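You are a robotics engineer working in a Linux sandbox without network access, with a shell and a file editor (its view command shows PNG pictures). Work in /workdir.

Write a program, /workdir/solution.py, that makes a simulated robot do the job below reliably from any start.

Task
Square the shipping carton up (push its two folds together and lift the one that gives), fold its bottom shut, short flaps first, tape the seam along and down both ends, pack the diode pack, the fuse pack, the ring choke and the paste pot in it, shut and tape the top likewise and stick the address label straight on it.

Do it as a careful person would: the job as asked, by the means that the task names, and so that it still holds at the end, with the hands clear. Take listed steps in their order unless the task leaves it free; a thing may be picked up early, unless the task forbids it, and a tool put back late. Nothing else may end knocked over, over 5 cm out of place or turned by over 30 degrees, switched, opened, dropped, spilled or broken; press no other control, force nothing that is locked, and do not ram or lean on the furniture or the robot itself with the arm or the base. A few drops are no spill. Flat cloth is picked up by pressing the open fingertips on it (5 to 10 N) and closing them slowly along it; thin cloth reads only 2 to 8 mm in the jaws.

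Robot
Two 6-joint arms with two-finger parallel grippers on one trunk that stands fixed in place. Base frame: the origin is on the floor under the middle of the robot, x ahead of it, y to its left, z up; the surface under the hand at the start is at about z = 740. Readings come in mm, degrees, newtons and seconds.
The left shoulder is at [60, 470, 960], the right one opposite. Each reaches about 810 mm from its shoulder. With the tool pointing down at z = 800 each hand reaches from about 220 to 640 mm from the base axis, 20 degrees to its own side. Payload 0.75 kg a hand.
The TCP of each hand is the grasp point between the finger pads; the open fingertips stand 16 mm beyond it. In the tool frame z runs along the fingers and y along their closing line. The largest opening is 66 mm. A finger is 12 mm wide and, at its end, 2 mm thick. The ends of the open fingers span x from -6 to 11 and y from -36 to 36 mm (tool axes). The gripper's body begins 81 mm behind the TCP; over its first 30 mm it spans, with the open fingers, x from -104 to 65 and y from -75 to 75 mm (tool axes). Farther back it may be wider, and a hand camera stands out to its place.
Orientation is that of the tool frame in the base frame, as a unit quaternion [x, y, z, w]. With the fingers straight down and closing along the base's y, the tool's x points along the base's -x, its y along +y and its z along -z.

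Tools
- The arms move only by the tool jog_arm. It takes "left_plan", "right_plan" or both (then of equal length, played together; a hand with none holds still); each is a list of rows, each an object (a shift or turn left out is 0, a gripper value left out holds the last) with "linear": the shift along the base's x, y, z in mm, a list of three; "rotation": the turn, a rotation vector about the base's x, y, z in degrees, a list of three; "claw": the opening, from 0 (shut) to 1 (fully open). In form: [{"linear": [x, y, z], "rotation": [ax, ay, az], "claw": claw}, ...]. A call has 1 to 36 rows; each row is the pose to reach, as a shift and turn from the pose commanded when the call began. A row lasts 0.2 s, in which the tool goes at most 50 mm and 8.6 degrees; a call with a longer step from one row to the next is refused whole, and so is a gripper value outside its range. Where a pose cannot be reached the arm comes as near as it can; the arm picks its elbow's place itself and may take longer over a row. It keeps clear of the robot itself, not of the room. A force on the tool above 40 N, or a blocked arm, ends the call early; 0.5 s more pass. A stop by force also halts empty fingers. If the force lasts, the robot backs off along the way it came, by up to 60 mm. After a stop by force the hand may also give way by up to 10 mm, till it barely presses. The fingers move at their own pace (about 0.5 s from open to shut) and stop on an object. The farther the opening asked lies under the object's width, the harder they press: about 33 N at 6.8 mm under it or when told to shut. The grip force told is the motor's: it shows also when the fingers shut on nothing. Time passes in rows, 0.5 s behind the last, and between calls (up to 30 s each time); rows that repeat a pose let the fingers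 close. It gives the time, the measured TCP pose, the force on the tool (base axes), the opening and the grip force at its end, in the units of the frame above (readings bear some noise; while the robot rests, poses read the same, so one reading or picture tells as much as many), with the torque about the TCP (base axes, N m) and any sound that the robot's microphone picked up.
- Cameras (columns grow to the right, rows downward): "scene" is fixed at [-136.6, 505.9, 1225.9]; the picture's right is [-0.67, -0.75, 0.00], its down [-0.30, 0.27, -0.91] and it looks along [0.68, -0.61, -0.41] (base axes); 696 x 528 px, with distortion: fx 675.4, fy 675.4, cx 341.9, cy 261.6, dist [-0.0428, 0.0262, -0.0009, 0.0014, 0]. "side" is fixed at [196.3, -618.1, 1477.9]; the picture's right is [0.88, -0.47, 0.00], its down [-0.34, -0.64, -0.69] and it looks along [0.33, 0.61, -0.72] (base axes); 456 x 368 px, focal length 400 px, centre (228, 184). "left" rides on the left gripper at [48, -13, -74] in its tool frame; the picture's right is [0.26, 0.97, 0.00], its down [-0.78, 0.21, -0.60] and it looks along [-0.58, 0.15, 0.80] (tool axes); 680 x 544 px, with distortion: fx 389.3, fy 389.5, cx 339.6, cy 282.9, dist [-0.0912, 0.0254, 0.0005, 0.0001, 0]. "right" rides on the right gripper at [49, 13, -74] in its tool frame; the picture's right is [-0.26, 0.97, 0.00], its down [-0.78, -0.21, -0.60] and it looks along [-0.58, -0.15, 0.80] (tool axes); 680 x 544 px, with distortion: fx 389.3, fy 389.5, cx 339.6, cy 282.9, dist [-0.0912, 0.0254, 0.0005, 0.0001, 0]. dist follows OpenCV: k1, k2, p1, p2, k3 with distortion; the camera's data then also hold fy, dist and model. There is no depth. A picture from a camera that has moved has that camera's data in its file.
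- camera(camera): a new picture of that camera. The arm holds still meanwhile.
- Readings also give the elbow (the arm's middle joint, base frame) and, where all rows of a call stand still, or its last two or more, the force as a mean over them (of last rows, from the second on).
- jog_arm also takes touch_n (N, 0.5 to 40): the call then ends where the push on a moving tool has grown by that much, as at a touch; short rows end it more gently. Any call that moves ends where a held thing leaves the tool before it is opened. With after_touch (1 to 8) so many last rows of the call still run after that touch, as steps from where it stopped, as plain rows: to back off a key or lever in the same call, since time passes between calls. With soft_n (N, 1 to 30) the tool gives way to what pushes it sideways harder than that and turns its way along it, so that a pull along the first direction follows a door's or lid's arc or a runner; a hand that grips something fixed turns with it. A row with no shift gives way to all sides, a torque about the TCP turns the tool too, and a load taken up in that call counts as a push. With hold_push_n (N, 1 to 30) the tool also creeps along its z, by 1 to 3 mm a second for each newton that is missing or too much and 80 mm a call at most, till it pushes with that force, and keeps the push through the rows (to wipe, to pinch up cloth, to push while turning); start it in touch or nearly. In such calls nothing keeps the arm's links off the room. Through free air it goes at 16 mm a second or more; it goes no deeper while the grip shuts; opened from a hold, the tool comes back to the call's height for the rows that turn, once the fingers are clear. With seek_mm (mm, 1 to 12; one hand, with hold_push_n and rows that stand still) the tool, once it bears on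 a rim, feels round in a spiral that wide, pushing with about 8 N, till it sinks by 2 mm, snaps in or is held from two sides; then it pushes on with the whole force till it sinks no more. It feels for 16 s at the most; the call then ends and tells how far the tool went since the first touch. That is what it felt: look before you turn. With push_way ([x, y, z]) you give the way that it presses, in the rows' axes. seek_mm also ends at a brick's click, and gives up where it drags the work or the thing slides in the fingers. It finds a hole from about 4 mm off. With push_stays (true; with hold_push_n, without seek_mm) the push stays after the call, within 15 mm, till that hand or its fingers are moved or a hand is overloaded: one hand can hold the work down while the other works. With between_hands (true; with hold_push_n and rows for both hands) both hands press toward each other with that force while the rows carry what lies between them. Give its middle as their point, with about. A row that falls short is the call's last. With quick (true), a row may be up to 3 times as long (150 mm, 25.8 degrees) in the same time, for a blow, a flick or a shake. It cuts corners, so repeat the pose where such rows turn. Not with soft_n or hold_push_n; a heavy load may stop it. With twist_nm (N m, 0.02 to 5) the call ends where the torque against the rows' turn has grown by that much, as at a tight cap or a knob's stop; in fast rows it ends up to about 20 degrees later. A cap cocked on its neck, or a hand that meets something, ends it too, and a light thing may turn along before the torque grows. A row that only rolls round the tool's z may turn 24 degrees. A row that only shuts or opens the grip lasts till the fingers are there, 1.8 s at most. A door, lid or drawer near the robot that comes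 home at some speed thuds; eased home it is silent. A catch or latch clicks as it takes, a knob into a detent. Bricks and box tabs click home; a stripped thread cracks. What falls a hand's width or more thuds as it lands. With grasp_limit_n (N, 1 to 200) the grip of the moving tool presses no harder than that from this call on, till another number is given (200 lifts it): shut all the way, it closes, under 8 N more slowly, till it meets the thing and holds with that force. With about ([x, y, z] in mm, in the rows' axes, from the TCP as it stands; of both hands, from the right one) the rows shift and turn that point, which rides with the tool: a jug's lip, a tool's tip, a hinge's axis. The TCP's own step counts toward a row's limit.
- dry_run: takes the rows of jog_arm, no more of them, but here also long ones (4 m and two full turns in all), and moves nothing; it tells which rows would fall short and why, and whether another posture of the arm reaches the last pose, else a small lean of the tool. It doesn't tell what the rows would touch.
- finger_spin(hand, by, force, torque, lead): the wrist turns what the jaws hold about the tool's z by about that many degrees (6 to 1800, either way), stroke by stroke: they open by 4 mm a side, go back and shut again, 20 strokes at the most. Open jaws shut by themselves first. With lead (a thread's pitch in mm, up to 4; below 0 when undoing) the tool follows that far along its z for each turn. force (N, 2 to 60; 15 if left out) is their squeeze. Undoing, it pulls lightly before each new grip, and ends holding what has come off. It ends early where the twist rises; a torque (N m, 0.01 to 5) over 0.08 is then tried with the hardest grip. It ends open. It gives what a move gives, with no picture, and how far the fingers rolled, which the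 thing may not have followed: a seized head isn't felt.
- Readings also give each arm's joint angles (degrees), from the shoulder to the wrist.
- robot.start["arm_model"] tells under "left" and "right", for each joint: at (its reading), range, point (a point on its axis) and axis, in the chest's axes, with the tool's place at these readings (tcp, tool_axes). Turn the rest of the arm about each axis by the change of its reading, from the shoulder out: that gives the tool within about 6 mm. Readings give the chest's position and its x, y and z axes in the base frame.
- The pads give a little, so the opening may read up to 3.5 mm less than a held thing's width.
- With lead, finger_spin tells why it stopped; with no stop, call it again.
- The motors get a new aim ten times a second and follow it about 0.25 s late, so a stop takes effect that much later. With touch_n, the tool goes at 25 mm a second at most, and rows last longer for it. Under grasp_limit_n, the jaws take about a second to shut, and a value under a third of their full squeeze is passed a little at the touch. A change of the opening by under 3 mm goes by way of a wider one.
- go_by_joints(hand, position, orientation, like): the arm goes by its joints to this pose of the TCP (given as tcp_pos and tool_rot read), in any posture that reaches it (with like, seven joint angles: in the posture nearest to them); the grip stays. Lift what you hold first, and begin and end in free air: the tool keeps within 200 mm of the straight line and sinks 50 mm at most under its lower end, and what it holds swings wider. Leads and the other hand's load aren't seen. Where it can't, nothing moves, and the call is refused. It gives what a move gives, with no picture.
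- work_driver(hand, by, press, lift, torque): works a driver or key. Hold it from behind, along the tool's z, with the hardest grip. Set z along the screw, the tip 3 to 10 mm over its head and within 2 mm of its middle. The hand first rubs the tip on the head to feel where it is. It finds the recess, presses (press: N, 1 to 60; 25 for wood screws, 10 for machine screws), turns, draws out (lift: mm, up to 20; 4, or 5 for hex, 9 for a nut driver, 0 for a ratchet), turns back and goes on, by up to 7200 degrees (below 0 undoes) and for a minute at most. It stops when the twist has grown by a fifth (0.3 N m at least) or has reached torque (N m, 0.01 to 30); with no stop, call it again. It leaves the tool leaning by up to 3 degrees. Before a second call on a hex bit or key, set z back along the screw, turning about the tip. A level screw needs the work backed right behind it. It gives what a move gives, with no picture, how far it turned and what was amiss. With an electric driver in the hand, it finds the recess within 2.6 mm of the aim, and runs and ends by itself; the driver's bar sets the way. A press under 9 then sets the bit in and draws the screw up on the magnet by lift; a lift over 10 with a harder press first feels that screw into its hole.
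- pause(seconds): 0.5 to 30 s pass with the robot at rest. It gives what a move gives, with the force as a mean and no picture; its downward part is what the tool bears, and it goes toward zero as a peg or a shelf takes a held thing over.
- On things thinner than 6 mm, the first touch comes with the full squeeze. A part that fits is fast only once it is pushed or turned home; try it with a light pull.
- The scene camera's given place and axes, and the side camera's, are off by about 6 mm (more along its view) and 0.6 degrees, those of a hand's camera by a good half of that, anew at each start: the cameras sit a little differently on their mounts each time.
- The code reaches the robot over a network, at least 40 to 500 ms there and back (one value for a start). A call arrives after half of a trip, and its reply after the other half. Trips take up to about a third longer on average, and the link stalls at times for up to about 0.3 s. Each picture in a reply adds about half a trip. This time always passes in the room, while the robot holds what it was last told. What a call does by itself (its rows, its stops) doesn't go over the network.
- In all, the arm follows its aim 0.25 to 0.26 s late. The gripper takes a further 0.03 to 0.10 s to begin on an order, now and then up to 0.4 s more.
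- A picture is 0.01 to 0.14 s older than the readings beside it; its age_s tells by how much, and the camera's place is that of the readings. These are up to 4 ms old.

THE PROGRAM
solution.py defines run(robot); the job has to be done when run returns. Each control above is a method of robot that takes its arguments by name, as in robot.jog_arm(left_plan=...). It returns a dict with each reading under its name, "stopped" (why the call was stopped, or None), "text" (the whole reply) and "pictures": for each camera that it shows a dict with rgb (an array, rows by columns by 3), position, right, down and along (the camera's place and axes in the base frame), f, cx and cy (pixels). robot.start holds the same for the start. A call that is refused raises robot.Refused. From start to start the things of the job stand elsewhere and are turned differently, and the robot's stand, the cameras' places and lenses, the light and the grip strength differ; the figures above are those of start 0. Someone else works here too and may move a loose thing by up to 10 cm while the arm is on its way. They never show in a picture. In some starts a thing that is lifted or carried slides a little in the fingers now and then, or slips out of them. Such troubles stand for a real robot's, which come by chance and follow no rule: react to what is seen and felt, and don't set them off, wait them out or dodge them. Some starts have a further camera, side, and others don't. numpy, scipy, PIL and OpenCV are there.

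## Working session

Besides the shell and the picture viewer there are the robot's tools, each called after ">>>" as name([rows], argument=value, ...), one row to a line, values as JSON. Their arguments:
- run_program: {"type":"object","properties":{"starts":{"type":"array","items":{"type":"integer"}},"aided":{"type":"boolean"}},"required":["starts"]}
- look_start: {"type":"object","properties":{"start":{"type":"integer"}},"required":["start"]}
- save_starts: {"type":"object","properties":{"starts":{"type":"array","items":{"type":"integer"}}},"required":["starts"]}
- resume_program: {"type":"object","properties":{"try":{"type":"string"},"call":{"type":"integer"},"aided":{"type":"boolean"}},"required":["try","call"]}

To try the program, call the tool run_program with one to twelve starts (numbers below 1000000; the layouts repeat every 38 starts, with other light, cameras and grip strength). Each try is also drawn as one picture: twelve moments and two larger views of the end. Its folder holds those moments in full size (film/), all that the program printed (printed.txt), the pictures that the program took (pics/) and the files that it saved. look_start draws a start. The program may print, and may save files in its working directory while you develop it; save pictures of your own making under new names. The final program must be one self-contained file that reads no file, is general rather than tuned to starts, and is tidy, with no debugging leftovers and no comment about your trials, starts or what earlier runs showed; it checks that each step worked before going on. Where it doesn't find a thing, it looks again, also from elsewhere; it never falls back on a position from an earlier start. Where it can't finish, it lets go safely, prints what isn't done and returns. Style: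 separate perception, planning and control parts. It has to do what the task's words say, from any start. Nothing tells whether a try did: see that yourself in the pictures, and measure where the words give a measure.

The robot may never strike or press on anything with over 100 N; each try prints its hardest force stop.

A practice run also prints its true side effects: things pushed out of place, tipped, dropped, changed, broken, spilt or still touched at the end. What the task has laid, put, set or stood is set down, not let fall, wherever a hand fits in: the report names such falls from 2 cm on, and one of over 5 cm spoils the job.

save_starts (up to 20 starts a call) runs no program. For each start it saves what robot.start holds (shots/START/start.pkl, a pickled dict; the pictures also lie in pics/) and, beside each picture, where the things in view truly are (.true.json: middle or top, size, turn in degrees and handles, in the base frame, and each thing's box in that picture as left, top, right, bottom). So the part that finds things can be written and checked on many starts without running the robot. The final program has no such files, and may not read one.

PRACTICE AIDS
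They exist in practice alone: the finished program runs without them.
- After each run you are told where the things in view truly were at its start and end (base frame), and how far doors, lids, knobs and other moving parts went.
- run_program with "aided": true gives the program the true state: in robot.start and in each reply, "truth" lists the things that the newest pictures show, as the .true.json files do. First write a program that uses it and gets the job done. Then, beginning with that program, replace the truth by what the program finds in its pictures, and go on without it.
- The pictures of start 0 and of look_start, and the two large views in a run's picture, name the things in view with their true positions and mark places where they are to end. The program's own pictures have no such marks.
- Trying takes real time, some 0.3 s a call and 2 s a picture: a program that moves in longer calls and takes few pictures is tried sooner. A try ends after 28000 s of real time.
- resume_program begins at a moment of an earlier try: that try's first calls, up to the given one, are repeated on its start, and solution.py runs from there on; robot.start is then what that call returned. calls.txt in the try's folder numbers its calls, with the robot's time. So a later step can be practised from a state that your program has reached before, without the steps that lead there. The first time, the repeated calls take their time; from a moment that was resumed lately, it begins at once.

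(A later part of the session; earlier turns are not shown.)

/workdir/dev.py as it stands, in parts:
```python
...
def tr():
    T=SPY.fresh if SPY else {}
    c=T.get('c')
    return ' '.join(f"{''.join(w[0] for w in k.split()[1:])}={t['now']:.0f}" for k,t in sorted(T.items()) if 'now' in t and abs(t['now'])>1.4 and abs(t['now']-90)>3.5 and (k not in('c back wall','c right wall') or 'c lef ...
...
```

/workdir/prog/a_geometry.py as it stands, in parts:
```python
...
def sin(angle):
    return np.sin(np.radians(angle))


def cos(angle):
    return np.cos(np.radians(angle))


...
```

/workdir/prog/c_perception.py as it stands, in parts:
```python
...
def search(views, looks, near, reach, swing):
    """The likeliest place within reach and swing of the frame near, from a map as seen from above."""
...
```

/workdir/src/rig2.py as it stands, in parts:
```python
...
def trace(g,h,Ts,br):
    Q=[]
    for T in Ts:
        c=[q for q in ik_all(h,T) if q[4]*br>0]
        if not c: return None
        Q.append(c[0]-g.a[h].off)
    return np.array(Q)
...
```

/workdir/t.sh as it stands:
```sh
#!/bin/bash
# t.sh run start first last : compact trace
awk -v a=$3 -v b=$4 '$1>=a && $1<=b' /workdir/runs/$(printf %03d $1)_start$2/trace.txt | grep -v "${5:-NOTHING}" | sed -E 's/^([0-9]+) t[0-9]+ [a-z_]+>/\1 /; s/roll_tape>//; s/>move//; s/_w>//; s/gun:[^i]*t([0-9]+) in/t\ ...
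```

```bash
cd /workdir && ./t.sh 74 26 775 800 | cut -c1-200; echo; grep "roll_tape" runs/074_start19/trace.txt | sed -E 's/^([0-9]+) t[0-9]+ [a-z_]+>/\1 /; s/roll_tape>//; s/>move//; s/gun:[^i]*t([0-9]+) in/t\1 /; s/\[ +/[/g; s/ +/ /g' | tail -26 | cut -c1-200
```

```text
775 fetch_gun |r [524 -496 743] e[-1 0 -1] F[-2 0 6] g43.8/0 c[425 -255 787]y174t90 t0 tool[-53 21 -10] M-0.01
776 fetch_gun>close>stay |r [524 -496 743] e[-1 0 -1] F[-2 0 6] g19.6/31 c[425 -255 787]y174t90 t0 tool[-53 20 -10] M-0.06
777 fetch_gun |r [494 -328 856] e[-1 1 -3] F[-15 -2 -4] g19.6/31 c[425 -255 787]y174t90 t33 tool[-53 21 -11] M0.01
778 fetch_gun |r [482 -382 951] e[0 0 -4] F[-8 3 -2] g19.6/31 c[425 -255 787]y174t90 t89 tool[-54 20 -11] M0.14
779 fetch_gun>hang_gun |r [483 -383 1018] e[1 -1 -2] F[2 1 -11] g19.6/31 c[425 -255 787]y174t90 t89 tool[-54 20 -11] M0.09
780 regrip_gun>hang_gun |r [438 -365 1017] e[-1 0 -3] F[9 -3 -10] g19.6/31 c[425 -255 787]y174t90 t89 tool[-54 18 -11] M0.12
781 regrip_gun |r [555 -406 943] e[0 2 1] F[-7 2 0] g19.6/30 c[425 -255 787]y174t90 t90 tool[-53 20 -11] M-0.16
782 regrip_gun |r [555 -407 929] e[0 1 1] F[-8 3 0] g19.6/31 c[425 -255 787]y174t90 t90 tool[-53 20 -10] M-0.11
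783 regrip_gun |r [554 -407 913] e[-1 1 1] F[-9 3 2] g19.6/32 c[425 -255 787]y174t90 t90 tool[-53 20 -11] M-0.12
784 regrip_gun |r [554 -407 899] e[-1 1 1] F[-7 2 3] g19.6/30 c[425 -255 787]y174t90 t90 tool[-53 20 -10] M-0.17
785 regrip_gun |r [554 -407 883] e[-1 1 -2] F[-6 3 2] g19.6/31 c[425 -255 787]y174t90 t90 tool[-53 21 -11] M0.01
786 regrip_gun>stay |r [554 -407 883] e[-1 1 -2] F[-2 0 0] g44.5/0 c[425 -255 787]y174t90 t90 tool[-54 20 -11] M-0.05
787 regrip_gun |r [564 -385 885] e[-1 1 -2] F[-7 1 4] g44.5/0 c[425 -255 787]y174t90 t90 tool[-57 20 -36] M0.00
788 regrip_gun>settle |r [566 -385 885] e[0 1 -2] F[4 0 -8] g44.5/0 c[425 -255 787]y174t90 t90 tool[-58 19 -36] M0.01
789 regrip_gun>settle |r [566 -385 888] e[1 1 1] F[2 0 -7] g44.5/0 c[425 -255 787]y174t90 t90 tool[-60 21 -36] M-0.04
790 regrip_gun>settle |r [566 -386 891] e[1 -1 4] F[-7 3 4] g44.5/0 c[425 -255 787]y174t90 t90 tool[-63 21 -34] M0.01
791 regrip_gun>close>stay |r [566 -387 891] e[1 -1 3] F[-6 2 4] g14.7/32 c[425 -255 787]y174t90 t90 tool[-63 20 -35] M0.06
792 regrip_gun>hang_gun |r [448 -345 1025] e[1 -2 2] F[9 -2 -10] g14.7/31 c[425 -255 787]y174t90 t89 tool[-64 19 -35] M0.11
793 move |r [572 -261 1006] e[-2 0 6] F[-11 0 -2] g14.7/31 c[425 -255 787]y174t90 t89 tool[-64 18 -34] M0.09
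794 roll |r [580 -150 1005] e[-1 1 5] F[-12 -2 -1] g14.7/30 c[425 -255 787]y174t90 t89 tool[-64 18 -34] M0.06
795 settle |r [582 -153 999] e[0 -1 -1] F[0 -1 -1] g14.7/31 c[425 -255 787]y174t90 t89 tool[-64 18 -34] M0.09
796 settle |r [582 -153 999] e[1 -1 -1] F[-10 -4 -3] g14.7/31 c[425 -255 787]y174t90 t89 tool[-64 18 -34] M0.11
797 settle |r [582 -151 1000] e[0 0 0] F[-5 -1 -7] g14.7/31 c[425 -255 787]y174t90 t89 tool[-64 18 -34] M0.13
798 press>roll |r [563 -150 994] e[1 -1 -6] F[20 3 -10] g14.8/31 c[425 -255 787]y174t90 t89 tool[-64 19 -34] M-0.88 heard: rip
799 lay>roll |r [563 -147 1031] e[1 2 -7] F[7 1 -13] g14.8/31 c[425 -255 787]y174t90 t89 tool[-65 19 -35] M-0.69 heard: snap, rip
800 withdraw |r [606 -140 1031] e[-2 0 0] F[-15 -4 -1] g14.7/31 c[425 -255 787]y174t90 t89 tool[-65 19 -34] M0.15

685 settle |r [585 -150 994] e[0 1 -4] F[13 1 -8] g15.0/33 c[425 -257 787]y173t90 t91 tool[-55 15 -37] M0.09
686 press>roll |r [569 -150 992] e[2 -1 -6] F[12 2 -10] g15.1/33 c[425 -257 787]y173t90 t90 tool[-54 17 -36] M-0.70 heard: rip
687 press>roll |r [568 -149 992] e[2 -1 -6] F[12 1 -9] g15.1/33 c[425 -257 787]y173t90 t90 tool[-55 17 -36] M-1.00
688 lay>roll |r [567 -148 1029] e[1 0 -5] F[10 1 -11] g15.4/33 c[425 -257 787]y173t90 t91 tool[-55 17 -36] M-0.97 heard: rip, rip
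689 roll |r [546 -146 1055] e[3 0 -8] F[15 3 -8] g15.2/33 c[425 -257 787]y173t90 t90 tool[-54 16 -36] M0.15 heard: rip
690 roll |r [542 -147 1048] e[-1 0 -3] F[1 -2 9] g15.2/33 c[425 -257 787]y173t90 t90 tool[-55 16 -37] M0.24
691 lay_top><genexpr>>lay>roll |r [503 -144 1049] e[2 -3 1] F[10 1 4] g15.2/33 c[425 -257 787]y173t90 t90 tool[-55 16 -37] M-0.06 heard: rip, rip
692 lay_top><genexpr>>lay>roll |r [460 -139 1049] e[4 -3 1] F[8 1 4] g15.2/33 c[425 -257 787]y173t90 t90 tool[-55 16 -36] M-0.11 heard: rip, rip
693 lift_off |l [377 -176 847] e[-2 2 -6] F[1 -3 -6] g65.7/0 c[425 -257 787]y173t90 t90 tool[-55 16 -37] M-0.10
694 lift_off |l [369 -174 881] e[0 3 -10] F[6 -14 -5] g65.7/0 c[425 -257 787]y173t90 t90 tool[-55 16 -36] M-0.10
695 press_top>travel |l [428 -129 871] e[1 3 0] F[-10 13 2] g0.0/25 c[425 -257 787]y173t90 t90 tool[-55 16 -36] M-0.04
696 press_top |l [427 -129 838] e[0 3 -4] F[-8 13 17] g0.0/25 c[425 -257 787]y173t90 t90 tool[-55 16 -36] M-0.05
697 lay_top><genexpr>>lay>roll |r [400 -132 1049] e[2 -3 0] F[8 1 4] g15.2/33 c[425 -257 787]y173t90 t90 tool[-54 15 -36] M-0.11 heard: rip, rip
698 lay_top><genexpr>>lay>roll |r [343 -124 1049] e[2 -1 0] F[7 2 2] g15.2/33 c[425 -257 787]y173t90 t90 tool[-55 16 -35] M-0.19 heard: rip, rip
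699 roll |r [335 -123 1057] e[0 -1 -6] F[7 2 -10] g15.2/33 c[425 -257 787]y173t90 t90 tool[-55 16 -36] M0.11
700 roll |r [168 -103 974] e[0 0 -5] F[0 2 3] g15.2/32 c[425 -257 787]y173t90 t89 tool[-54 16 -35] M0.37
701 lay_near_end>roll |r [167 -104 970] e[-1 -1 -4] F[1 2 3] g15.2/33 c[425 -257 787]y173t90 t89 tool[-54 17 -35] M0.33
702 lay_near_end>press>roll |r [184 -104 970] e[1 0 -4] F[-6 -4 1] g15.2/33 c[425 -257 787]y173t90 t90 tool[-54 16 -35] M0.67
703 lay_near_end>press>roll |r [184 -104 970] e[2 0 -5] F[-8 -4 1] g15.2/33 c[425 -257 787]y173t90 t90 tool[-54 16 -35] M1.02 heard: rip
704 lay_near_end>press>roll |r [185 -104 970] e[2 0 -5] F[-6 -4 -1] g15.3/33 c[425 -257 787]y173t90 t90 tool[-54 15 -35] M1.11
705 lay_near_end>roll |r [184 -104 962] e[2 0 -3] F[-5 2 3] g15.3/33 c[425 -257 787]y173t90 t91 tool[-54 15 -37] M1.14
706 lay_near_end>roll |r [185 -104 951] e[2 0 -4] F[-8 -2 3] g15.3/33 c[425 -257 787]y173t90 t90 tool[-54 15 -36] M1.12 heard: rip
707 lay_near_end>roll |r [185 -104 942] e[3 0 -4] F[-8 -3 4] g15.3/33 c[426 -257 787]y173t90 t90 tool[-54 14 -37] M1.05
708 lay_near_end>roll |r [283 -115 994] e[-3 1 -4] F[-4 1 -12] g15.9/33 c[426 -258 787]y173t90 t89 tool[-54 12 -40] M0.67 heard: rip, snap
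709 lay_near_end>roll |r [253 -112 1006] e[1 0 -4] F[7 4 -11] g15.0/33 c[426 -258 787]y173t90 t89 tool[-55 14 -38] M0.09
710 roll |r [267 -113 1099] e[1 1 -4] F[2 1 -11] g15.0/33 c[426 -258 787]y173t90 t89 tool[-54 14 -39] M0.16
```

```bash
cd /workdir && python tmp/tp.py 72 | grep " top " | sed -E 's/\|- .r \|T[^|]*//' | cut -c1-170; for s in 26 7 14; do grep -E "roll_tape>(settle|press|lay>)" runs/074_start$s/trace.txt | awk '$1>600' | sed -E 's/^([0-9]+) t[0-9]+ [a-z_]+>/\1 /; s/roll_tape>//; s/>move//; s/gun:([^]]*\])[^i]*in/\1/; s/\[ +/[/g; s/ +/ /g; s/ g[0-9.\/]+//;s/t90//' | grep -B1 -E "press|lay" | grep -v "^--" | head -12 | cut -c1-170; echo; done
```

```text
72 0 637 top 32 |FP(g19.9 t91) 79r |W(g19.9 t91) 72r |N 32 |NP(dx250) 64 95r 101 |N 101r 99 101r 47S 14
72 2 640 top 34 |FP(g19.5 t91) 71r 82 |W(g19.7 t91) 74r |N 35 |NP(dx254) 62 95r 96 107 |N 108r 103 102r 35SrS 8
72 4 664 top 23 |FP(g20.0 t92) 65 73r 82 |W(g20.9 t92) 69r |- .Sr |T .rr
72 4 724 top 23 |FP(g19.8 t91) 66 76 75r 77 81 |W(g21.3 t90) 74Srr
72 4 773 top 23 |FP(g20.3 t93) 70 72r 79 |W(g20.7 t93) 64 |- .Sr |T .rr
72 4 824 top 22 |FP(g20.1 t91) 67 78r |W(g20.4 t91) 68 |- .Sr |T .rr
72 4 875 top 23 |FP(g20.2 t92) 68 66 78r |W(g21.2 t92) 61r |N 33 |NP(dx247) 64 78 88 |N 91 93 92
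72 10 605 top 33 |FP(g19.7 t91) 68 89r |W(g19.8 t91) 82r |N 34 |NP(dx252) 61 90r 98 |N 100r 101 100r 39S 12
72 11 689 top 33 |FP(g19.7 t91) 67r 86 |W(g19.8 t91) 78r |N 29 |NP(dx249) 70 92r 105 |N 104r 101 101r 42S 12
72 17 584 top 23 |FP(g19.9 t92) 57 73 76r 80 |W(g21.3 t93) 69r |N 34 |NP(dx245) 66 83 81 90 |N 96 101rSr 22 |- .S
72 18 734 top 25 |FP(g20.1 t91) 70 66 82r |W(g21.0 t91) 69r |- .Sr |T .rr
72 18 782 top 25 |FP(g19.9 t91) 62 74r 72 83 |W(g21.6 t91) 61r |N 37 |NP(dx255) 57r 85 79 91 |N 91 92 92
72 18 872 top 25 |FP(g20.3 t92) 59 73r 82 |W(g20.8 t92) 70rr |N 35 |NP(dx255) 60 75 87 91 |N 94 95 91
72 18 952 top 25 |FP(g20.1 t91) 62 76 81r |W(g21.0 t91) 73Sr
72 18 1000 top 25 |FP(g19.8 t90) 62 76 79r |W(g20.8 t90) 72r |N 39 |NP(dx254) 64 78 84 |N 91 88 89
72 24 582 top 33 |FP(g19.7 t91) 66r 88 |W(g19.8 t91) 83r |N 32 |NP(dx257) 71r 98 |N 98r 94 102r 45S 14
797 settle |r [582 -151 1000] e[0 0 0] F[-5 -1 -7] c[425 -255 787]y174 [600 -204 935]tool[-64 18 -34] M0.13
798 press>roll |r [563 -150 994] e[1 -1 -6] F[20 3 -10] c[425 -255 787]y174 [582 -203 929]tool[-64 19 -34] M-0.88 heard: rip
799 lay>roll |r [563 -147 1031] e[1 2 -7] F[7 1 -13] c[425 -255 787]y174 [582 -201 965]tool[-65 19 -35] M-0.69 heard: snap, rip
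864 settle |r [582 -151 999] e[0 -1 -2] F[5 0 -7] c[426 -257 787]y174 [601 -203 938]tool[-60 19 -33] M0.06
865 press>roll |r [564 -149 995] e[0 -1 -6] F[15 2 -10] c[426 -257 787]y174 [583 -201 934]tool[-60 19 -33] M-0.85 heard: rip, snap, rip
866 press>roll |r [564 -150 995] e[0 -1 -5] F[20 2 -11] c[426 -257 787]y174 [582 -201 934]tool[-60 19 -33] M-0.98
867 lay>roll |r [565 -148 1030] e[1 1 -8] F[9 1 -12] c[426 -257 787]y174 [584 -200 968]tool[-61 20 -34] M-0.85 heard: rip, rip
933 settle |r [581 -150 998] e[-2 0 -3] F[-3 -1 -2] c[426 -257 787]y175 [601 -202 936]tool[-60 19 -34] M0.09
934 press>roll |r [565 -149 992] e[1 0 -8] F[14 2 -11] c[426 -257 787]y175 [584 -200 931]tool[-60 19 -33] M-0.70 heard: rip
935 press>roll |r [565 -149 993] e[1 0 -8] F[14 1 -12] c[426 -257 787]y175 [584 -200 931]tool[-60 19 -33] M-1.03
936 lay>roll |r [565 -148 1029] e[1 0 -8] F[8 1 -12] c[426 -257 787]y175 [584 -200 968]tool[-60 19 -34] M-0.94 heard: snap, rip, rip
1003 settle |r [582 -151 999] e[-2 0 -1] F[5 0 -3] c[427 -258 787]y175 [601 -201 937]tool[-61 18 -32] M0.10

764 settle |r [589 -152 998] e[0 0 0] F[12 2 -7] c[436 -258 787]y174 [612 -199 935]tool[-62 23 -29] M0.14
765 press>roll |r [571 -151 992] e[1 -1 -6] F[17 1 -10] c[436 -258 787]y174 [594 -198 929]tool[-62 23 -28] M-0.76
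766 press>roll |r [571 -151 992] e[1 -1 -6] F[14 0 -10] c[436 -258 787]y174 [593 -198 930]tool[-61 22 -28] M-0.98 heard: rip
767 lay>roll |r [572 -150 1028] e[2 -1 -8] F[8 0 -12] c[436 -258 787]y174 [594 -197 965]tool[-61 23 -28] M-0.81 heard: snap, rip, rip
830 settle |r [592 -153 996] e[0 0 -3] F[0 0 -8] c[437 -257 787]y174 [612 -206 936]tool[-59 22 -35] M0.09
831 press>roll |r [574 -151 993] e[1 0 -6] F[17 3 -11] c[437 -257 787]y174 [594 -204 933]tool[-59 22 -34] M-0.73 heard: rip
832 press>roll |r [574 -150 993] e[1 0 -5] F[14 0 -11] c[437 -257 787]y174 [594 -204 933]tool[-59 22 -34] M-0.97 heard: snap, rip
833 lay>roll |r [573 -150 1029] e[1 0 -7] F[8 0 -12] c[437 -257 787]y174 [594 -203 969]tool[-59 22 -34] M-0.92 heard: rip, rip
897 settle |r [594 -154 998] e[0 1 0] F[-5 -2 -7] c[438 -256 787]y173 [614 -200 939]tool[-58 21 -28] M0.09
898 press>roll |r [577 -152 992] e[2 0 -7] F[19 3 -10] c[438 -256 787]y173 [597 -199 932]tool[-59 22 -27] M-0.71 heard: rip
899 press>roll |r [577 -152 992] e[1 0 -6] F[20 1 -10] c[438 -256 787]y173 [597 -199 932]tool[-59 22 -27] M-0.99
900 lay>roll |r [577 -151 1028] e[1 1 -7] F[7 -2 -12] c[438 -256 787]y173 [596 -198 969]tool[-58 22 -28] M-0.97 heard: snap, rip, rip

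623 settle |r [581 -159 995] e[0 -1 -3] F[6 0 -5] c[425 -257 787]y173 [598 -205 933]tool[-61 17 -27] M0.05
624 press>roll |r [565 -158 991] e[2 -3 -7] F[18 4 -11] c[425 -257 787]y173 [582 -205 928]tool[-61 18 -28] M-0.71
625 press>roll |r [565 -157 991] e[2 -2 -7] F[14 0 -10] c[425 -257 787]y173 [582 -204 928]tool[-62 18 -28] M-0.99 heard: rip
626 lay>roll |r [564 -157 1027] e[1 -1 -8] F[8 0 -12] c[425 -257 787]y173 [582 -203 965]tool[-61 19 -27] M-1.06 heard: snap, rip, rip
705 settle |r [591 -157 998] e[1 -1 0] F[2 0 0] c[433 -255 787]y173 [609 -200 934]tool[-63 18 -25] M0.11
706 press>roll |r [575 -155 992] e[3 -1 -6] F[20 3 -10] c[433 -255 787]y173 [592 -198 927]tool[-63 19 -24] M-0.70
707 press>roll |r [574 -154 992] e[2 -1 -6] F[19 2 -12] c[433 -255 787]y173 [591 -198 927]tool[-63 18 -25] M-0.89 heard: rip
708 lay>roll |r [574 -153 1027] e[2 1 -8] F[6 -1 -12] c[433 -255 787]y173 [591 -196 962]tool[-64 18 -24] M-0.89 heard: snap, rip, rip
770 settle |r [591 -158 999] e[0 0 1] F[-10 -2 -2] c[434 -254 787]y173 [608 -202 939]tool[-58 18 -26] M0.20
771 press>roll |r [573 -154 995] e[1 1 -3] F[20 3 -9] c[434 -254 787]y173 [590 -198 935]tool[-59 18 -25] M-0.79 heard: rip
772 press>roll |r [572 -154 995] e[1 1 -3] F[20 2 -11] c[434 -254 787]y173 [590 -198 935]tool[-59 18 -25] M-0.89
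773 lay>roll |r [573 -154 1029] e[1 1 -5] F[6 0 -12] c[433 -254 787]y173 [590 -198 970]tool[-58 18 -25] M-0.85 heard: rip, rip
```

```bash
cd /workdir && cat > tmp/tq.py <<'E'
import re,sys,glob,numpy as np
def g(l):
    m=re.search(r'gun:\[([^\]]*)\]y(-?\d+)t(\d+) intool\[([^\]]*)\]',l)
    gap=re.search(r'g([\d.]+)/(\d+)',l).group(1)
    e=re.search(r' e\[([^\]]*)\]',l).group(1).split()
    return f"g{gap} t{m.group(3)} [{','.join(m.group(4).split())}]" if m else f'g{gap} ?'
for run in sys.argv[1:]:
  for d in sorted(glob.glob(f'runs/{int(run):03d}_start*'),key=lambda s:int(s.split('start')[1])):
    L=open(d+'/trace.txt').readlines()
    for i,l in enumerate(L):
        if 'tape>fetch_gun>close' in l:
            seg=[]
            for m in L[i+1:]:
                if 'return_gun' in m or 'withdraw' in m: break
                seg.append(m)
            op=[m for m in seg if 'regrip_gun>stay' in m]; cl=[m for m in seg if 'regrip_gun>close' in m]; pr=[m for m in seg if 'roll_tape>press' in m]; w=[m for m in seg if 'roll_tape>lay>' in m]
            if not w: continue
            k=seg.index(op[0]); kc=seg.index(cl[0])
            ok='rip' in w[0] or any('rip' in m for m in pr if int(m.split()[0])<int(w[0].split()[0]))
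            print(d.split('start')[1],l.split()[0],'OK ' if ok else 'NO ','down',g(seg[k-1]),'open',g(seg[kc-1]).split(' ',1)[1],'shut',g(cl[0]),'hang',g(seg[kc+1]),'wall',g(w[0]))
E
python tmp/tq.py 74
```

```text
4 210 OK  down g20.0 t92 [-55,16,-6] open t90 [-59,16,-29] shut g15.3 t90 [-59,15,-29] hang g15.3 t92 [-58,15,-29] wall g16.3 t93 [-58,17,-28]
4 308 OK  down g20.1 t92 [-55,16,-6] open t90 [-58,18,-30] shut g14.8 t91 [-58,15,-31] hang g14.7 t93 [-57,14,-31] wall g15.8 t93 [-57,17,-29]
4 428 OK  down g20.3 t91 [-54,16,-7] open t90 [-57,18,-28] shut g15.8 t90 [-58,16,-29] hang g15.8 t91 [-57,15,-29] wall g16.5 t91 [-57,18,-28]
4 817 NO  down g20.2 t93 [-54,16,-4] open t90 [-57,19,-28] shut g15.7 t91 [-58,15,-28] hang g15.6 t93 [-58,15,-28] wall g16.6 t94 [-58,17,-26]
4 917 NO  down g19.8 t93 [-53,17,-4] open t90 [-58,19,-28] shut g15.4 t90 [-58,15,-28] hang g15.0 t95 [-57,14,-29] wall g16.2 t95 [-57,17,-27]
5 254 OK  down g21.8 t91 [-53,16,-10] open t90 [-57,21,-35] shut g15.4 t90 [-58,16,-35] hang g15.4 t91 [-58,14,-34] wall g15.4 t90 [-58,18,-33]
5 619 OK  down g21.7 t91 [-53,15,-9] open t90 [-59,18,-33] shut g15.6 t90 [-60,16,-33] hang g15.6 t91 [-59,14,-32] wall g15.6 t91 [-59,17,-31]
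7 256 NO  down g21.7 t93 [-54,19,-1] open t90 [-57,22,-23] shut g17.1 t90 [-57,19,-22] hang g17.1 t92 [-60,20,-22] wall g17.5 t93 [-61,21,-22]
7 331 OK  down g19.7 t90 [-50,19,-10] open t90 [-56,22,-34] shut g14.9 t90 [-57,20,-34] hang g14.9 t89 [-59,21,-34] wall g15.0 t88 [-60,22,-34]
7 746 OK  down g20.8 t95 [-54,20,-6] open t90 [-56,20,-26] shut g16.7 t90 [-56,20,-26] hang g15.2 t91 [-61,22,-29] wall g15.3 t91 [-61,23,-28]
7 811 OK  down g19.8 t90 [-51,20,-11] open t90 [-56,21,-34] shut g15.3 t90 [-56,21,-34] hang g15.3 t89 [-58,22,-34] wall g15.4 t88 [-59,22,-34]
7 879 OK  down g21.6 t92 [-50,19,-3] open t90 [-55,22,-27] shut g16.2 t90 [-55,20,-26] hang g16.1 t91 [-58,20,-27] wall g16.4 t91 [-58,22,-28]
7 942 OK  down g21.6 t92 [-52,20,-6] open t90 [-55,23,-28] shut g16.0 t90 [-55,20,-28] hang g15.9 t90 [-58,21,-28] wall g16.0 t90 [-59,22,-29]
9 210 NO  down g21.7 t94 [-49,24,2] open t90 [-53,27,-19] shut g16.6 t90 [-54,25,-19] hang g16.6 t92 [-60,25,-19] wall g18.6 t92 [-61,31,-21]
9 288 OK  down g19.8 t92 [-48,26,-2] open t90 [-56,23,-26] shut g14.9 t90 [-56,23,-26] hang g14.9 t92 [-62,25,-26] wall g17.3 t91 [-62,31,-29]
9 620 NO  down g21.7 t94 [-48,25,3] open t90 [-54,27,-18] shut g17.1 t90 [-54,25,-18] hang g17.1 t92 [-59,25,-17] wall g19.4 t91 [-60,33,-19]
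9 694 OK  down g19.9 t91 [-50,25,-3] open t90 [-56,23,-29] shut g14.8 t90 [-58,24,-29] hang g14.8 t91 [-62,25,-28] wall g16.1 t90 [-64,30,-31]
9 765 NO  down g20.2 t94 [-48,25,0] open t90 [-53,27,-24] shut g15.5 t91 [-55,24,-24] hang g15.4 t95 [-60,24,-23] wall g17.5 t94 [-60,32,-25]
9 844 NO  down g21.6 t96 [-50,25,4] open t90 [-54,26,-16] shut g17.0 t90 [-54,24,-17] hang g17.0 t93 [-59,24,-16] wall g19.6 t92 [-59,34,-18]
9 918 OK  down g21.8 t94 [-49,25,2] open t90 [-53,26,-21] shut g16.4 t90 [-54,24,-21] hang g16.4 t92 [-60,25,-21] wall g18.8 t91 [-60,33,-22]
14 222 OK  down g19.9 t90 [-51,17,-5] open t90 [-59,18,-29] shut g14.9 t90 [-59,17,-29] hang g14.9 t89 [-60,17,-29] wall g15.0 t89 [-60,19,-29]
14 605 OK  down g19.4 t91 [-53,17,-5] open t90 [-60,15,-28] shut g15.4 t90 [-60,16,-28] hang g15.3 t91 [-61,17,-28] wall g15.4 t90 [-61,19,-27]
14 688 OK  down g22.0 t92 [-52,17,0] open t90 [-59,18,-24] shut g15.5 t90 [-60,17,-25] hang g14.9 t94 [-63,17,-25] wall g15.0 t94 [-64,18,-24]
14 751 OK  down g21.7 t92 [-53,17,-1] open t90 [-58,18,-25] shut g15.3 t90 [-57,17,-26] hang g15.3 t91 [-58,17,-26] wall g15.4 t91 [-58,18,-25]
19 246 OK  down g20.0 t91 [-52,16,-12] open t90 [-56,20,-37] shut g15.1 t90 [-56,16,-37] hang g15.1 t91 [-54,16,-36] wall g15.2 t91 [-55,17,-35]
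19 664 OK  down g19.8 t91 [-53,16,-13] open t90 [-56,18,-37] shut g15.1 t90 [-57,16,-37] hang g15.0 t90 [-55,16,-37] wall g15.4 t91 [-55,17,-36]
20 274 OK  down g21.7 t92 [-50,17,-9] open t90 [-58,21,-33] shut g15.7 t90 [-58,17,-34] hang g15.7 t91 [-60,18,-32] wall g15.8 t91 [-60,20,-34]
20 678 OK  down g20.6 t93 [-49,17,-9] open t90 [-55,20,-34] shut g15.3 t91 [-56,17,-34] hang g15.5 t92 [-58,18,-33] wall g15.4 t91 [-58,20,-34]
20 742 OK  down g21.7 t93 [-48,17,-8] open t90 [-55,21,-31] shut g16.0 t90 [-56,17,-31] hang g16.0 t92 [-57,18,-30] wall g16.3 t91 [-58,20,-31]
21 210 OK  down g19.7 t89 [-50,20,-6] open t90 [-55,21,-31] shut g14.9 t90 [-56,20,-31] hang g14.9 t89 [-58,21,-32] wall g15.0 t89 [-59,20,-32]
21 595 OK  down g19.8 t90 [-50,21,-5] open t90 [-53,24,-30] shut g15.0 t90 [-54,22,-30] hang g15.0 t90 [-57,22,-31] wall g15.0 t89 [-57,21,-30]
26 373 OK  down g19.8 t90 [-53,20,-9] open t90 [-57,22,-36] shut g14.8 t90 [-58,21,-35] hang g14.8 t89 [-58,19,-36] wall g14.8 t89 [-58,19,-36]
26 776 OK  down g19.6 t90 [-53,21,-11] open t90 [-63,21,-34] shut g14.7 t90 [-63,20,-35] hang g14.7 t89 [-64,19,-35] wall g14.8 t89 [-65,19,-35]
26 844 OK  down g20.2 t90 [-51,19,-9] open t90 [-57,22,-33] shut g15.0 t90 [-59,20,-34] hang g15.0 t89 [-59,20,-34] wall g15.1 t88 [-61,20,-34]
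26 913 OK  down g19.4 t90 [-53,21,-11] open t90 [-57,23,-34] shut g14.7 t90 [-58,21,-33] hang g14.7 t89 [-60,20,-33] wall g14.7 t89 [-60,19,-34]
26 982 OK  down g19.7 t89 [-50,20,-9] open t90 [-60,23,-33] shut g15.0 t90 [-60,21,-33] hang g15.0 t89 [-61,20,-33] wall g15.4 t88 [-62,20,-33]
26 1069 OK  down g19.4 t90 [-55,20,-10] open t90 [-61,21,-35] shut g15.0 t90 [-61,21,-35] hang g15.0 t88 [-62,20,-36] wall g14.8 t88 [-62,20,-35]
28 326 NO  down g21.5 t96 [-51,13,-8] open t90 [-57,19,-29] shut g16.9 t91 [-57,13,-30] hang g16.6 t95 [-55,12,-29] wall g17.5 t95 [-56,16,-28]
28 405 NO  down g20.9 t96 [-53,14,-11] open t90 [-59,16,-32] shut g16.6 t90 [-59,13,-32] hang g16.5 t92 [-56,12,-32] wall g17.5 t92 [-57,16,-31]
28 484 OK  down g19.7 t94 [-53,14,-14] open t90 [-57,19,-35] shut g16.2 t91 [-59,14,-35] hang g16.2 t92 [-55,13,-35] wall g16.4 t92 [-56,15,-33]
28 868 NO  down g19.9 t94 [-53,14,-13] open t90 [-58,18,-36] shut g15.5 t91 [-58,12,-36] hang g15.5 t96 [-55,11,-36] wall g15.8 t96 [-56,14,-35]
28 943 OK  down g19.3 t92 [-55,13,-16] open t90 [-59,15,-38] shut g15.5 t90 [-60,13,-40] hang g15.4 t91 [-55,12,-40] wall g16.0 t91 [-56,16,-39]
```

```bash
cd /workdir && grep -n "^class Carton" -B2 -A105 prog/b_models.py; grep -n "GUN_" prog/b_models.py | cut -c1-170
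```

```text
74-
75-@dataclass(frozen=True)
76:class Carton:
77-    """The frame lies in the middle of the squared carton, x along the seam, z toward the flaps in work.
78-
79-    skew is the angle between the walls. up and down hold the flaps' angles from straight out,
80-    for the walls at +x, -x, +y and -y.
81-    """
82-    frame: np.ndarray
83-    skew: float = 90.0
84-    up: tuple = UPRIGHT
85-    down: tuple = UPRIGHT
86-
87-    def walls(self):
88-        """For each wall: a frame on its inner face with x outward, its half length and its hinges' height."""
89-        slant = WIDTH * heading(self.skew)
90-        base = np.array([0, -WIDTH / 2, 0])
91-        places = ((base + X * LENGTH / 2 + slant / 2, self.skew - 90), (base - X * LENGTH / 2 + slant / 2, self.skew + 90),
92-                  (base + slant, 90), (base, -90))
93-        return [(self.frame @ flat_pose(*middle, yaw), half, hinge) for (middle, yaw), half, hinge in
94-                zip(places, (WIDTH / 2, WIDTH / 2, LENGTH / 2, LENGTH / 2), (SHORT_HINGE,) * 2 + (LONG_HINGE,) * 2)]
95-
96-    def blocks(self):
97-        return [(self.frame @ frame, half) for frame, half in carton_blocks(self.skew, self.up, self.down)]
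98-
99-    def boards(self):
100-        solids = []
101-        for (wall, half, hinge), up, down in zip(self.walls(), self.up, self.down):
102-            solids.append(block(wall, (0, -half, -hinge), (BOARD, half, hinge)))
103-            for end, angle in ((1, up), (-1, down)):
104-                flap = wall @ pose(rot_y(-end * angle), (0, 0, end * hinge))
105-                solids.append(block(flap, (0, 1.5 - half, 0), (BOARD, half - 1.5, end * FLAP)))
106-        return solids
107-
108-    def flap(self, index, angle):
109-        """A frame on the hinge of an up flap at that angle: x out of its outer face, z toward its edge."""
110-        wall, _, hinge = self.walls()[index]
111-        return wall @ pose(rot_y(-angle), (0, 0, hinge))
112-
113-    def points(self):
114-        """Points spread over the boards."""
115-        spread = np.array([(0, y, z) for y in np.linspace(-1, 1, 7) for z in (-1, -0.33, 0.33, 1)])
116-        return np.vstack([apply(frame, spread * half) for frame, half in self.blocks()])
117-
118-    @property
119-    def middle(self):
120-        return apply(self.frame, WIDTH / 2 * (heading(self.skew) - Y))
121-
122-    @property
123-    def standing(self):
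124-        return self.frame[2, 2] > 0.5
125-
126-    @property
127-    def lying(self):
128-        return self.frame[2, 1] > 0.5
129-
130-    @property
131-    def pinchable(self):
132-        return self.skew > 45 and self.frame[2, 2] > -0.5 and max(self.up[2:]) < 15
133-
134-    @property
135-    def top(self):
136-        return self.frame[2, 3] + OUTER[2]
137-
138-    @property
139-    def loose(self):
140-        """Whether the walls can still swing, with no flap folded between them."""
141-        return max(self.up + self.down) < 45
142-
143-    def covers(self, point):
144-        return (np.abs(apply(inverse(self.frame), point)[:2]) < OUTER[:2]).all()
145-
146-    def at(self, frame):
147-        return replace(self, frame=frame)
148-
149-    def skewed(self, skew):
150-        """The same carton with its walls swung; one that lies keeps its lowest wall, any other its middle."""
151-        carton = replace(self, skew=float(np.clip(skew, FLAT, 135)))
152-        return carton if self.lying else carton.at(shifted(self.frame, self.middle - carton.middle))
153-
154-    def moved(self, shift, swing):
155-        """The same carton, turned about the vertical through its middle and shifted."""
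156-        return self.at(pose(rot_z(swing), self.middle + shift) @ shifted(self.frame, -self.middle))
157-
158-    def reversed(self):
159-        """For a carton with one end shut: the same outline, with the other end shut."""
160-        return self.at(self.frame @ pose(rot_y(180), (BOARD - FLAP) * Z))
161-
162-    def on(self, table):
163-        """The same carton, raised or lowered to rest on the table."""
164-        return self.at(shifted(self.frame, Z * (table - min(corners(solid)[:, 2].min() for solid in self.blocks()))))
165-
166-    def footing(self):
167-        """For a carton that lies on its wall: a frame under that wall's middle, x toward the right fold, z up."""
168-        return self.frame @ inverse(LYING)
169-
170-
171-@functools.lru_cache(200)
172-def carton_blocks(skew, up, down):
173-    return Carton(WORLD, skew, up, down).boards()
174-
175-
176-def flat_carton(middle):
177-    return Carton(middle @ pose(None, (-WIDTH / 2, 0, 0)) @ LYING, FLAT)
178-
179-
180-# The tape gun's frame lies in its roller: x from the handle to the nose, z along the roller.
181-GUN_HALF = 29.0
181:GUN_HALF = 29.0
182:GUN_WEIGHT, GUN_MIDDLE = 5.0, np.array([-113, 43, 0.0])
183:GUN_BLOCKS = (((-162, 4, -29), (-52, 114, 29)), ((-296, 20, -29), (-160, 44, 20)), ((-60, -14, -29), (14, 40, 35)))
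184:GUN_BALLS = np.vstack([balls_in((-296, 21, -14), (-160, 43, 14), 13), balls_in((-60, -12, -29), (12, 12, 40), 12),
208:    return moved_balls(inverse(grip), GUN_BALLS if size is None else balls_in(size * (-0.5, -0.5, 0), size * (0.5, 0.5, 1), 10))
231:            found['gun'] = [block(self.gun, *extent) for extent in GUN_BLOCKS]
260:        below = flat_pose(*frame[:2, 3], self.floor_at(frame[:3, 3]) + GUN_HALF * (name == 'gun'), atan2(-frame[0, 1], frame[1, 1]))
```

```bash
cd /workdir && cat > tmp/tr.py <<'E'
import re,sys,glob,numpy as np
def lat(l):
    m=re.search(r'gun:\[([^\]]*)\]y(-?\d+)t(\d+) intool',l); c=re.search(r' c\[([^\]]*)\]y(-?\d+)',l)
    if not(m and c): return None
    G=np.array(m.group(1).split(),float)+.5*np.array([1,-1,1]); C=np.array(c.group(1).split(),float)+.5*np.array([1,-1,1]); y=np.radians((float(c.group(2))+90)%180-90); t=float(m.group(3))
    n=np.array([-np.sin(y),np.cos(y),0]); return (G-C)@n-71.75+143*np.sin(np.radians(t-90)),t,C[2]<820
rows=[]
for run in sys.argv[1:]:
  for d in sorted(glob.glob(f'runs/{int(run):03d}_start*'),key=lambda s:int(s.split('start')[1])):
    L=open(d+'/trace.txt').readlines(); heard=''
    for l in L:
        if 'roll_tape>press' in l: heard+=l
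        if 'roll_tape>lay>' in l:
            r=lat(l); M=re.search(r' M(-?[\d.]+)',l)
            if r: rows.append((r[0],'rip' in heard+l,f"{run}/{d.split('start')[1]}",r[1],'T' if r[2] else 'B',abs(float(M.group(1))) if M else 0))
            heard=''
print(' '.join(f"{a:.0f}{'+' if ok else 'NO'}({w}{t:.0f}{'' if ok else f' {n} M{M}'})" for a,ok,n,t,w,M in sorted(rows)))
E
python tmp/tr.py 74; echo; python tmp/tr.py 71 72
```

```text
-7+(T88) -6+(T88) -5+(B88) -4+(B89) -4+(T88) -4+(T89) -4+(T89) -4+(B89) -4+(T88) -3+(B89) -2+(T89) 1+(T90) 1+(B90) 2+(T90) 2+(T90) 3+(T91) 3+(T91) 3+(T91) 4+(B91) 4+(T91) 5+(T91) 7+(B91) 7+(B93) 7+(B91) 8+(T91) 8+(B91) 8+(T91) 8+(T91) 9+(B93) 9+(B92) 13+(T91) 14+(T91) 14NO(B92 74/28 M0.97) 14+(T92) 16+(T94) 16NO(T94 74/9 M0.82) 17NO(B92 74/9 M0.83) 18NO(T95 74/4 M0.91) 18NO(B93 74/7 M0.95) 19+(T94) 19NO(B93 74/7 M1.14) 19NO(T91 74/9 M0.79) 20NO(B93 74/28 M1.03) 20NO(T96 74/28 M0.95) 21+(T94) 22NO(T96 74/28 M1.03) 23NO(B93 74/9 M0.89) 24NO(B95 74/28 M0.93) 26NO(T92 74/9 M0.71) 26NO(B95 74/28 M1.04) 34NO(T94 74/9 M0.81) 34NO(T94 74/9 M0.85)

-5NO(B89 72/7 M0.85) -2NO(B89 72/7 M1.03) -2+(T90) -1+(B91) -0+(T90) 0+(T91) 0+(B90) 1+(B91) 1+(B91) 1+(B91) 2+(B91) 2+(B89) 2+(T91) 2+(T91) 2+(T91) 2+(T91) 2+(B91) 2+(T91) 3+(B91) 3+(T91) 3+(T91) 3+(B90) 4+(B91) 4+(T91) 4+(B91) 4+(T91) 4+(B92) 4+(T91) 4+(T91) 5+(T91) 6+(B89) 6+(T92) 6+(B92) 6+(T90) 6+(T90) 6+(T92) 7+(T91) 7+(T91) 7+(T91) 7+(B91) 7+(B90) 8+(B93) 8+(B89) 8+(T93) 9+(B92) 9+(B92) 11+(T91) 11+(B90) 11+(B91) 11+(T92) 11+(T92) 13+(B93) 13+(B93) 14+(T92) 15NO(B91 72/9 M0.6) 15+(T93) 16+(T93) 17NO(B91 72/9 M0.68) 18NO(B93 72/9 M0.77) 18NO(B91 72/9 M0.58) 26NO(B94 72/9 M0.67) 27NO(B95 72/9 M0.78) 30NO(B95 72/9 M0.66) 31NO(B94 72/9 M0.61)
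```

```bash
cd /workdir
sed -n '/^def table_tint/,/^def locate_carton/p' prog/c_perception.py | sed -n '1,215p'
```

```text
def table_tint(views):
    tints = np.vstack([view.tints[view.seen & (view.light > 4)][::11] for view in views])
    greenness = -tints[:, 0] - 0.3 * tints[:, 1]
    return np.median(tints[(greenness > np.percentile(greenness, 92) - 0.08)], axis=0)


def find_card(spots, table):
    """A block for the leaning instruction card, from the spots that lie in its plane."""
    spots = spots[(spots[:, 2] > table + 25) & (np.abs(spots[:, 0] - 760) < 200)]
    rng = np.random.default_rng(0)
    trials = [(a, unit(np.cross(b - a, c - a) + 1e-9)) for a, b, c in rng.choice(spots, (300, 3))]
    members = [np.abs((spots - point) @ normal) < 3 for point, normal in trials if 0.3 < abs(normal[2]) < 0.7]
    printed = spots[max(members, key=np.sum)]
    normal = np.linalg.svd(printed - printed.mean(0), full_matrices=False)[2][2]
    frame = pose(axes_from(normal * np.sign(normal[2]), Z), printed.mean(0))
    across = np.percentile(apply(inverse(frame), printed)[:, 1], (0.5, 99.5))
    foot = (table - frame[2, 3]) / frame[2, 0]
    spare = max((420 - np.ptp(across)) / 2, 0) + 15
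    return [block(frame, (foot - 20, across[0] - spare, -40), (foot + 305, across[1] + spare, 0))]


# Each colour function tells for each pixel whether it speaks for the thing (1) or against it (-1).
BOARD_TINT, TAPE_TINT, RED_TINT, GREY_TINT = (0.39, -0.27), (0.62, -0.74), (1.2, -0.03), (0.16, 0.1)
DIODE_TINT, FUSE_TINT = (-0.6, 0.75), (1.15, -0.85)


def board_colour(view):
    unsure = np.maximum(view.like(TAPE_TINT, 0.35), view.like(RED_TINT, 0.5))
    return np.minimum(2 * view.like(BOARD_TINT, 0.23) - 1 + unsure, 1) * view.above(-1.6)


def other_than_board(view):
    return 0.5 - view.like(BOARD_TINT, 0.25)


def red_colour(view):
    return 2 * view.like(RED_TINT, 0.6) * view.above(-2.2) - 1


def paper(view):
    return view.like((0.2, 0.05), 0.13) * view.above(0.12)


def label_colour(view):
    return 2 * cv2.morphologyEx(paper(view), cv2.MORPH_CLOSE, np.ones((7, 7), np.uint8)) - 1


def dark_colour(view):
    return view.like(GREY_TINT, 0.11) * (1 - view.above(-0.3)) - view.like((0, 0), 0.09)


def bench_colour(view):
    unsure = np.maximum.reduce([view.like(BOARD_TINT, 0.15), view.like(TAPE_TINT, 0.35), view.like(RED_TINT, 0.6)])
    return 2 * view.like((0, 0), 0.1) * view.above(-1) - 1 + unsure


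def tape_colour(view):
    return 2 * view.like(TAPE_TINT, 0.3) - 1


def filled(votes):
    """The patches that have the votes, with their holes filled and with the pixel that blur takes from their edge."""
    mask = cv2.morphologyEx((votes > 0.5).astype(np.uint8), cv2.MORPH_CLOSE, np.ones((7, 7), np.uint8))
    outlines, _ = cv2.findContours(mask, cv2.RETR_EXTERNAL, cv2.CHAIN_APPROX_SIMPLE)
    return 2 * cv2.dilate(cv2.drawContours(mask, outlines, -1, 1, -1), np.ones((3, 3), np.uint8)).astype(np.float32) - 1


def pack_colour(lit, shaded):
    def colour(view):
        own = np.maximum(view.like(lit, 0.62), view.like(shaded, 0.2) * (1 - view.above(-0.8))) * view.above(-2.2)
        close = cv2.dilate(cv2.erode(own, np.ones((3, 3), np.uint8)), np.ones((45, 45), np.uint8))
        return filled(np.maximum(own, view.like((0.2, 0.05), 0.16) * view.above(0) * close))
    return colour


def choke_colour(view):
    return filled(view.like((0.55, -1.25), 0.8) * view.above(-2.6) * (1 - view.like(FUSE_TINT, 0.3)))


def pot_colour(view):
    """Grey, and lighter than the grey tray if that lies round it."""
    mat = view.like((0, 0), 0.07)
    on_mat = np.clip(4 * cv2.blur(mat, (151, 151)) - 1, 0, 1)
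    grey = view.like(GREY_TINT, 0.1 + 0.03 * on_mat) * (1 - mat) * view.seen
    around = cv2.blur(grey * np.clip(view.light + 1, -0.5, 0.5), (151, 151)) - 1 - 0.7 * on_mat
    return 2 * cv2.morphologyEx(grey * view.above(around + 0.23), cv2.MORPH_CLOSE, np.ones((9, 9), np.uint8)) - 1


def disc(centre, radius, heights):
    return np.array([(centre[0] + radius * cos(a), centre[1] + radius * sin(a), z) for a in range(0, 360, 20) for z in heights])


def brick(low, high):
    return corners(block(WORLD, low, high))


@dataclass
class Looks:
    """How a rigid thing shows: its colour, convex parts in its frame, and the height of its outline."""
    colour: object
    parts: list
    height: float
    period: int = 360
    good_fit: float = 0.5

    @property
    def centre(self):
        return np.append(np.mean([part[:, :2].mean(0) for part in self.parts], axis=0), 0)

    def centred(self):
        return replace(self, parts=[part - self.centre for part in self.parts])


def pack_looks(name, *tints):
    return Looks(pack_colour(*tints), [corners(standing(WORLD, GOODS[name]))], GOODS[name][2] * 0.7, 180, 0.45)


LOOKS = {'diode pack': pack_looks('diode pack', DIODE_TINT, (-0.08, 0.4)), 'fuse pack': pack_looks('fuse pack', FUSE_TINT, FUSE_TINT),
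         'ring choke': Looks(choke_colour, [disc((0, 0), 22, (3, 21))], 14, 10, 0.42),
         'paste pot': Looks(pot_colour, [disc((0, 0), 22.5, (6, 30))], 25, 10, 0.45),
         'label': Looks(label_colour, [corners(standing(WORLD, np.append(LABEL_SIZE, 0.3)))], 0, 180),
         'tray': Looks(dark_colour, [corners(standing(WORLD, TRAY_SIZE))], 8, 180),
         'feeder': Looks(dark_colour, [corners(standing(WORLD, FEEDER_SIZE))], 55, 180, 0.35),
         'gun': Looks(red_colour, [disc((-107, 59), 36.7, (23.5,)), brick((-296, 22, -14), (-167, 42, 13))], 15),
         'flat carton': Looks(board_colour, [corners(solid) for solid in flat_carton(WORLD).blocks()], 6, 180)}


def cover(view, parts):
    """A window of the picture and the mask, in it, of the convex parts."""
    outlines = [view.project(part) for part in parts]
    spread = np.vstack(outlines)
    low = np.clip(spread.min(0) - 12, 0, np.subtract(PICTURE, 1)).astype(int)
    high = np.clip(spread.max(0) + 12, low + 1, PICTURE).astype(int)
    mask = np.zeros((high - low)[::-1], np.uint8)
    for outline in outlines:
        cv2.fillConvexPoly(mask, cv2.convexHull(((outline - low) * 8).astype(np.int32)), 1, cv2.LINE_8, 3)
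    return np.s_[low[1]:high[1], low[0]:high[0]], mask


def fit(views, colour, shape, steps, rounds=6):
    """The values, sought from zero on, at which the parts shape(values) cover the colour best.

    Also returns how well they do: the agreement just inside and outside the outline, from -1 to 1.
    """
    maps = [(colour(view) * view.seen).astype(np.float32) for view in views]

    def score(values):
        parts = shape(values)
        covers = [cover(view, parts) for view in views]
        return sum(cv2.mean(votes[window], mask)[0] * cv2.countNonZero(mask) for votes, (window, mask) in zip(maps, covers))

    values, steps = np.zeros(len(steps)), np.array(steps, float)
    best = score(values)
    for _ in range(rounds):
        for _ in range(8):
            start = values
            for step in np.diag(steps)[steps > 0]:
                for trial in (values + step, values - step):
                    if (found := score(trial)) > best:
                        values, best = trial, found
                        break
            if values is start:
                break
            if (found := score(2 * values - start)) > best:
                values, best = 2 * values - start, found
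        steps /= 2
    inside, outside = [], []
    for view, votes in zip(views, maps):
        window, mask = cover(view, shape(values))
        rim, seen = np.ones((11, 11), np.uint8), view.seen[window]
        inside.append(votes[window][seen & (mask > cv2.erode(mask, rim))])
        outside.append(votes[window][seen & (mask < cv2.dilate(mask, rim))])
    inside, outside = np.concatenate(inside), np.concatenate(outside)
    return values, (inside.mean() - outside.mean()) / 2 if min(len(inside), len(outside)) > 250 else -1.0


def nudged(frame, values):
    """The frame shifted along x and y, turned about the vertical, and raised."""
    return pose(rot_z(values[2]) @ frame[:3, :3], frame[:3, 3] + (values[0], values[1], values[3] if len(values) > 3 else 0))


def search(views, looks, near, reach, swing):
    """The likeliest place within reach and swing of the frame near, from a map as seen from above."""
    cell, size = 4.0, max(np.abs(np.vstack(looks.parts)[:, :2]).max() * 1.42, 30) + 16
    half, border = int(size / cell), int((reach + size) / cell) + 1
    grid = np.arange(-border, border + 1) * cell
    plane = near[:3, 3] + np.dstack([*np.meshgrid(grid, grid), np.full((len(grid),) * 2, looks.height)])
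    votes = counts = 0
    for view in views:
        pixels = view.project(plane).astype(np.float32)
        votes = votes + cv2.remap((looks.colour(view) * view.seen).astype(np.float32), pixels, None, cv2.INTER_LINEAR)
        counts = counts + cv2.remap(view.seen.astype(np.float32), pixels, None, cv2.INTER_LINEAR)
    above = (votes / (counts + 0.3)).astype(np.float32)
    found = []
    for turned in np.arange(-min(swing, looks.period / 2), min(swing, looks.period / 2 - 1) + 1, 10):
        mask = np.zeros((2 * half + 1,) * 2, np.uint8)
        for part in looks.parts:
            outline = (part @ (rot_z(turned) @ near[:3, :3]).T)[:, :2] / cell + half
            cv2.fillConvexPoly(mask, cv2.convexHull(outline.round().astype(np.int32)), 1)
        rim = cv2.dilate(mask, np.ones((7, 7), np.uint8)) - mask
        match = cv2.matchTemplate(above, (mask / mask.sum() - 0.7 * rim / rim.sum()).astype(np.float32), cv2.TM_CCORR)
        _, best, _, corner = cv2.minMaxLoc(match)
        found.append((best, *(np.array(corner) + half - border) * cell, turned))
    return nudged(near, max(found)[1:])


def locate(views, name, near, reach=130, swing=180, rise=0):
    """The frame of a rigid thing and how well it fits; with rise its height is measured too."""
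    if not views:
        return near, -1.0
    looks, centre = LOOKS[name].centred(), pose(None, LOOKS[name].centre)
    start = search(views, looks, near @ centre, reach, swing) if reach else near @ centre
    values, quality = fit(views, looks.colour, lambda v: [apply(nudged(start, v), part) for part in looks.parts],
                          (6, 6, 4 * (looks.period > 10), rise), 5)
    return nudged(start, values) @ inverse(centre), quality
```

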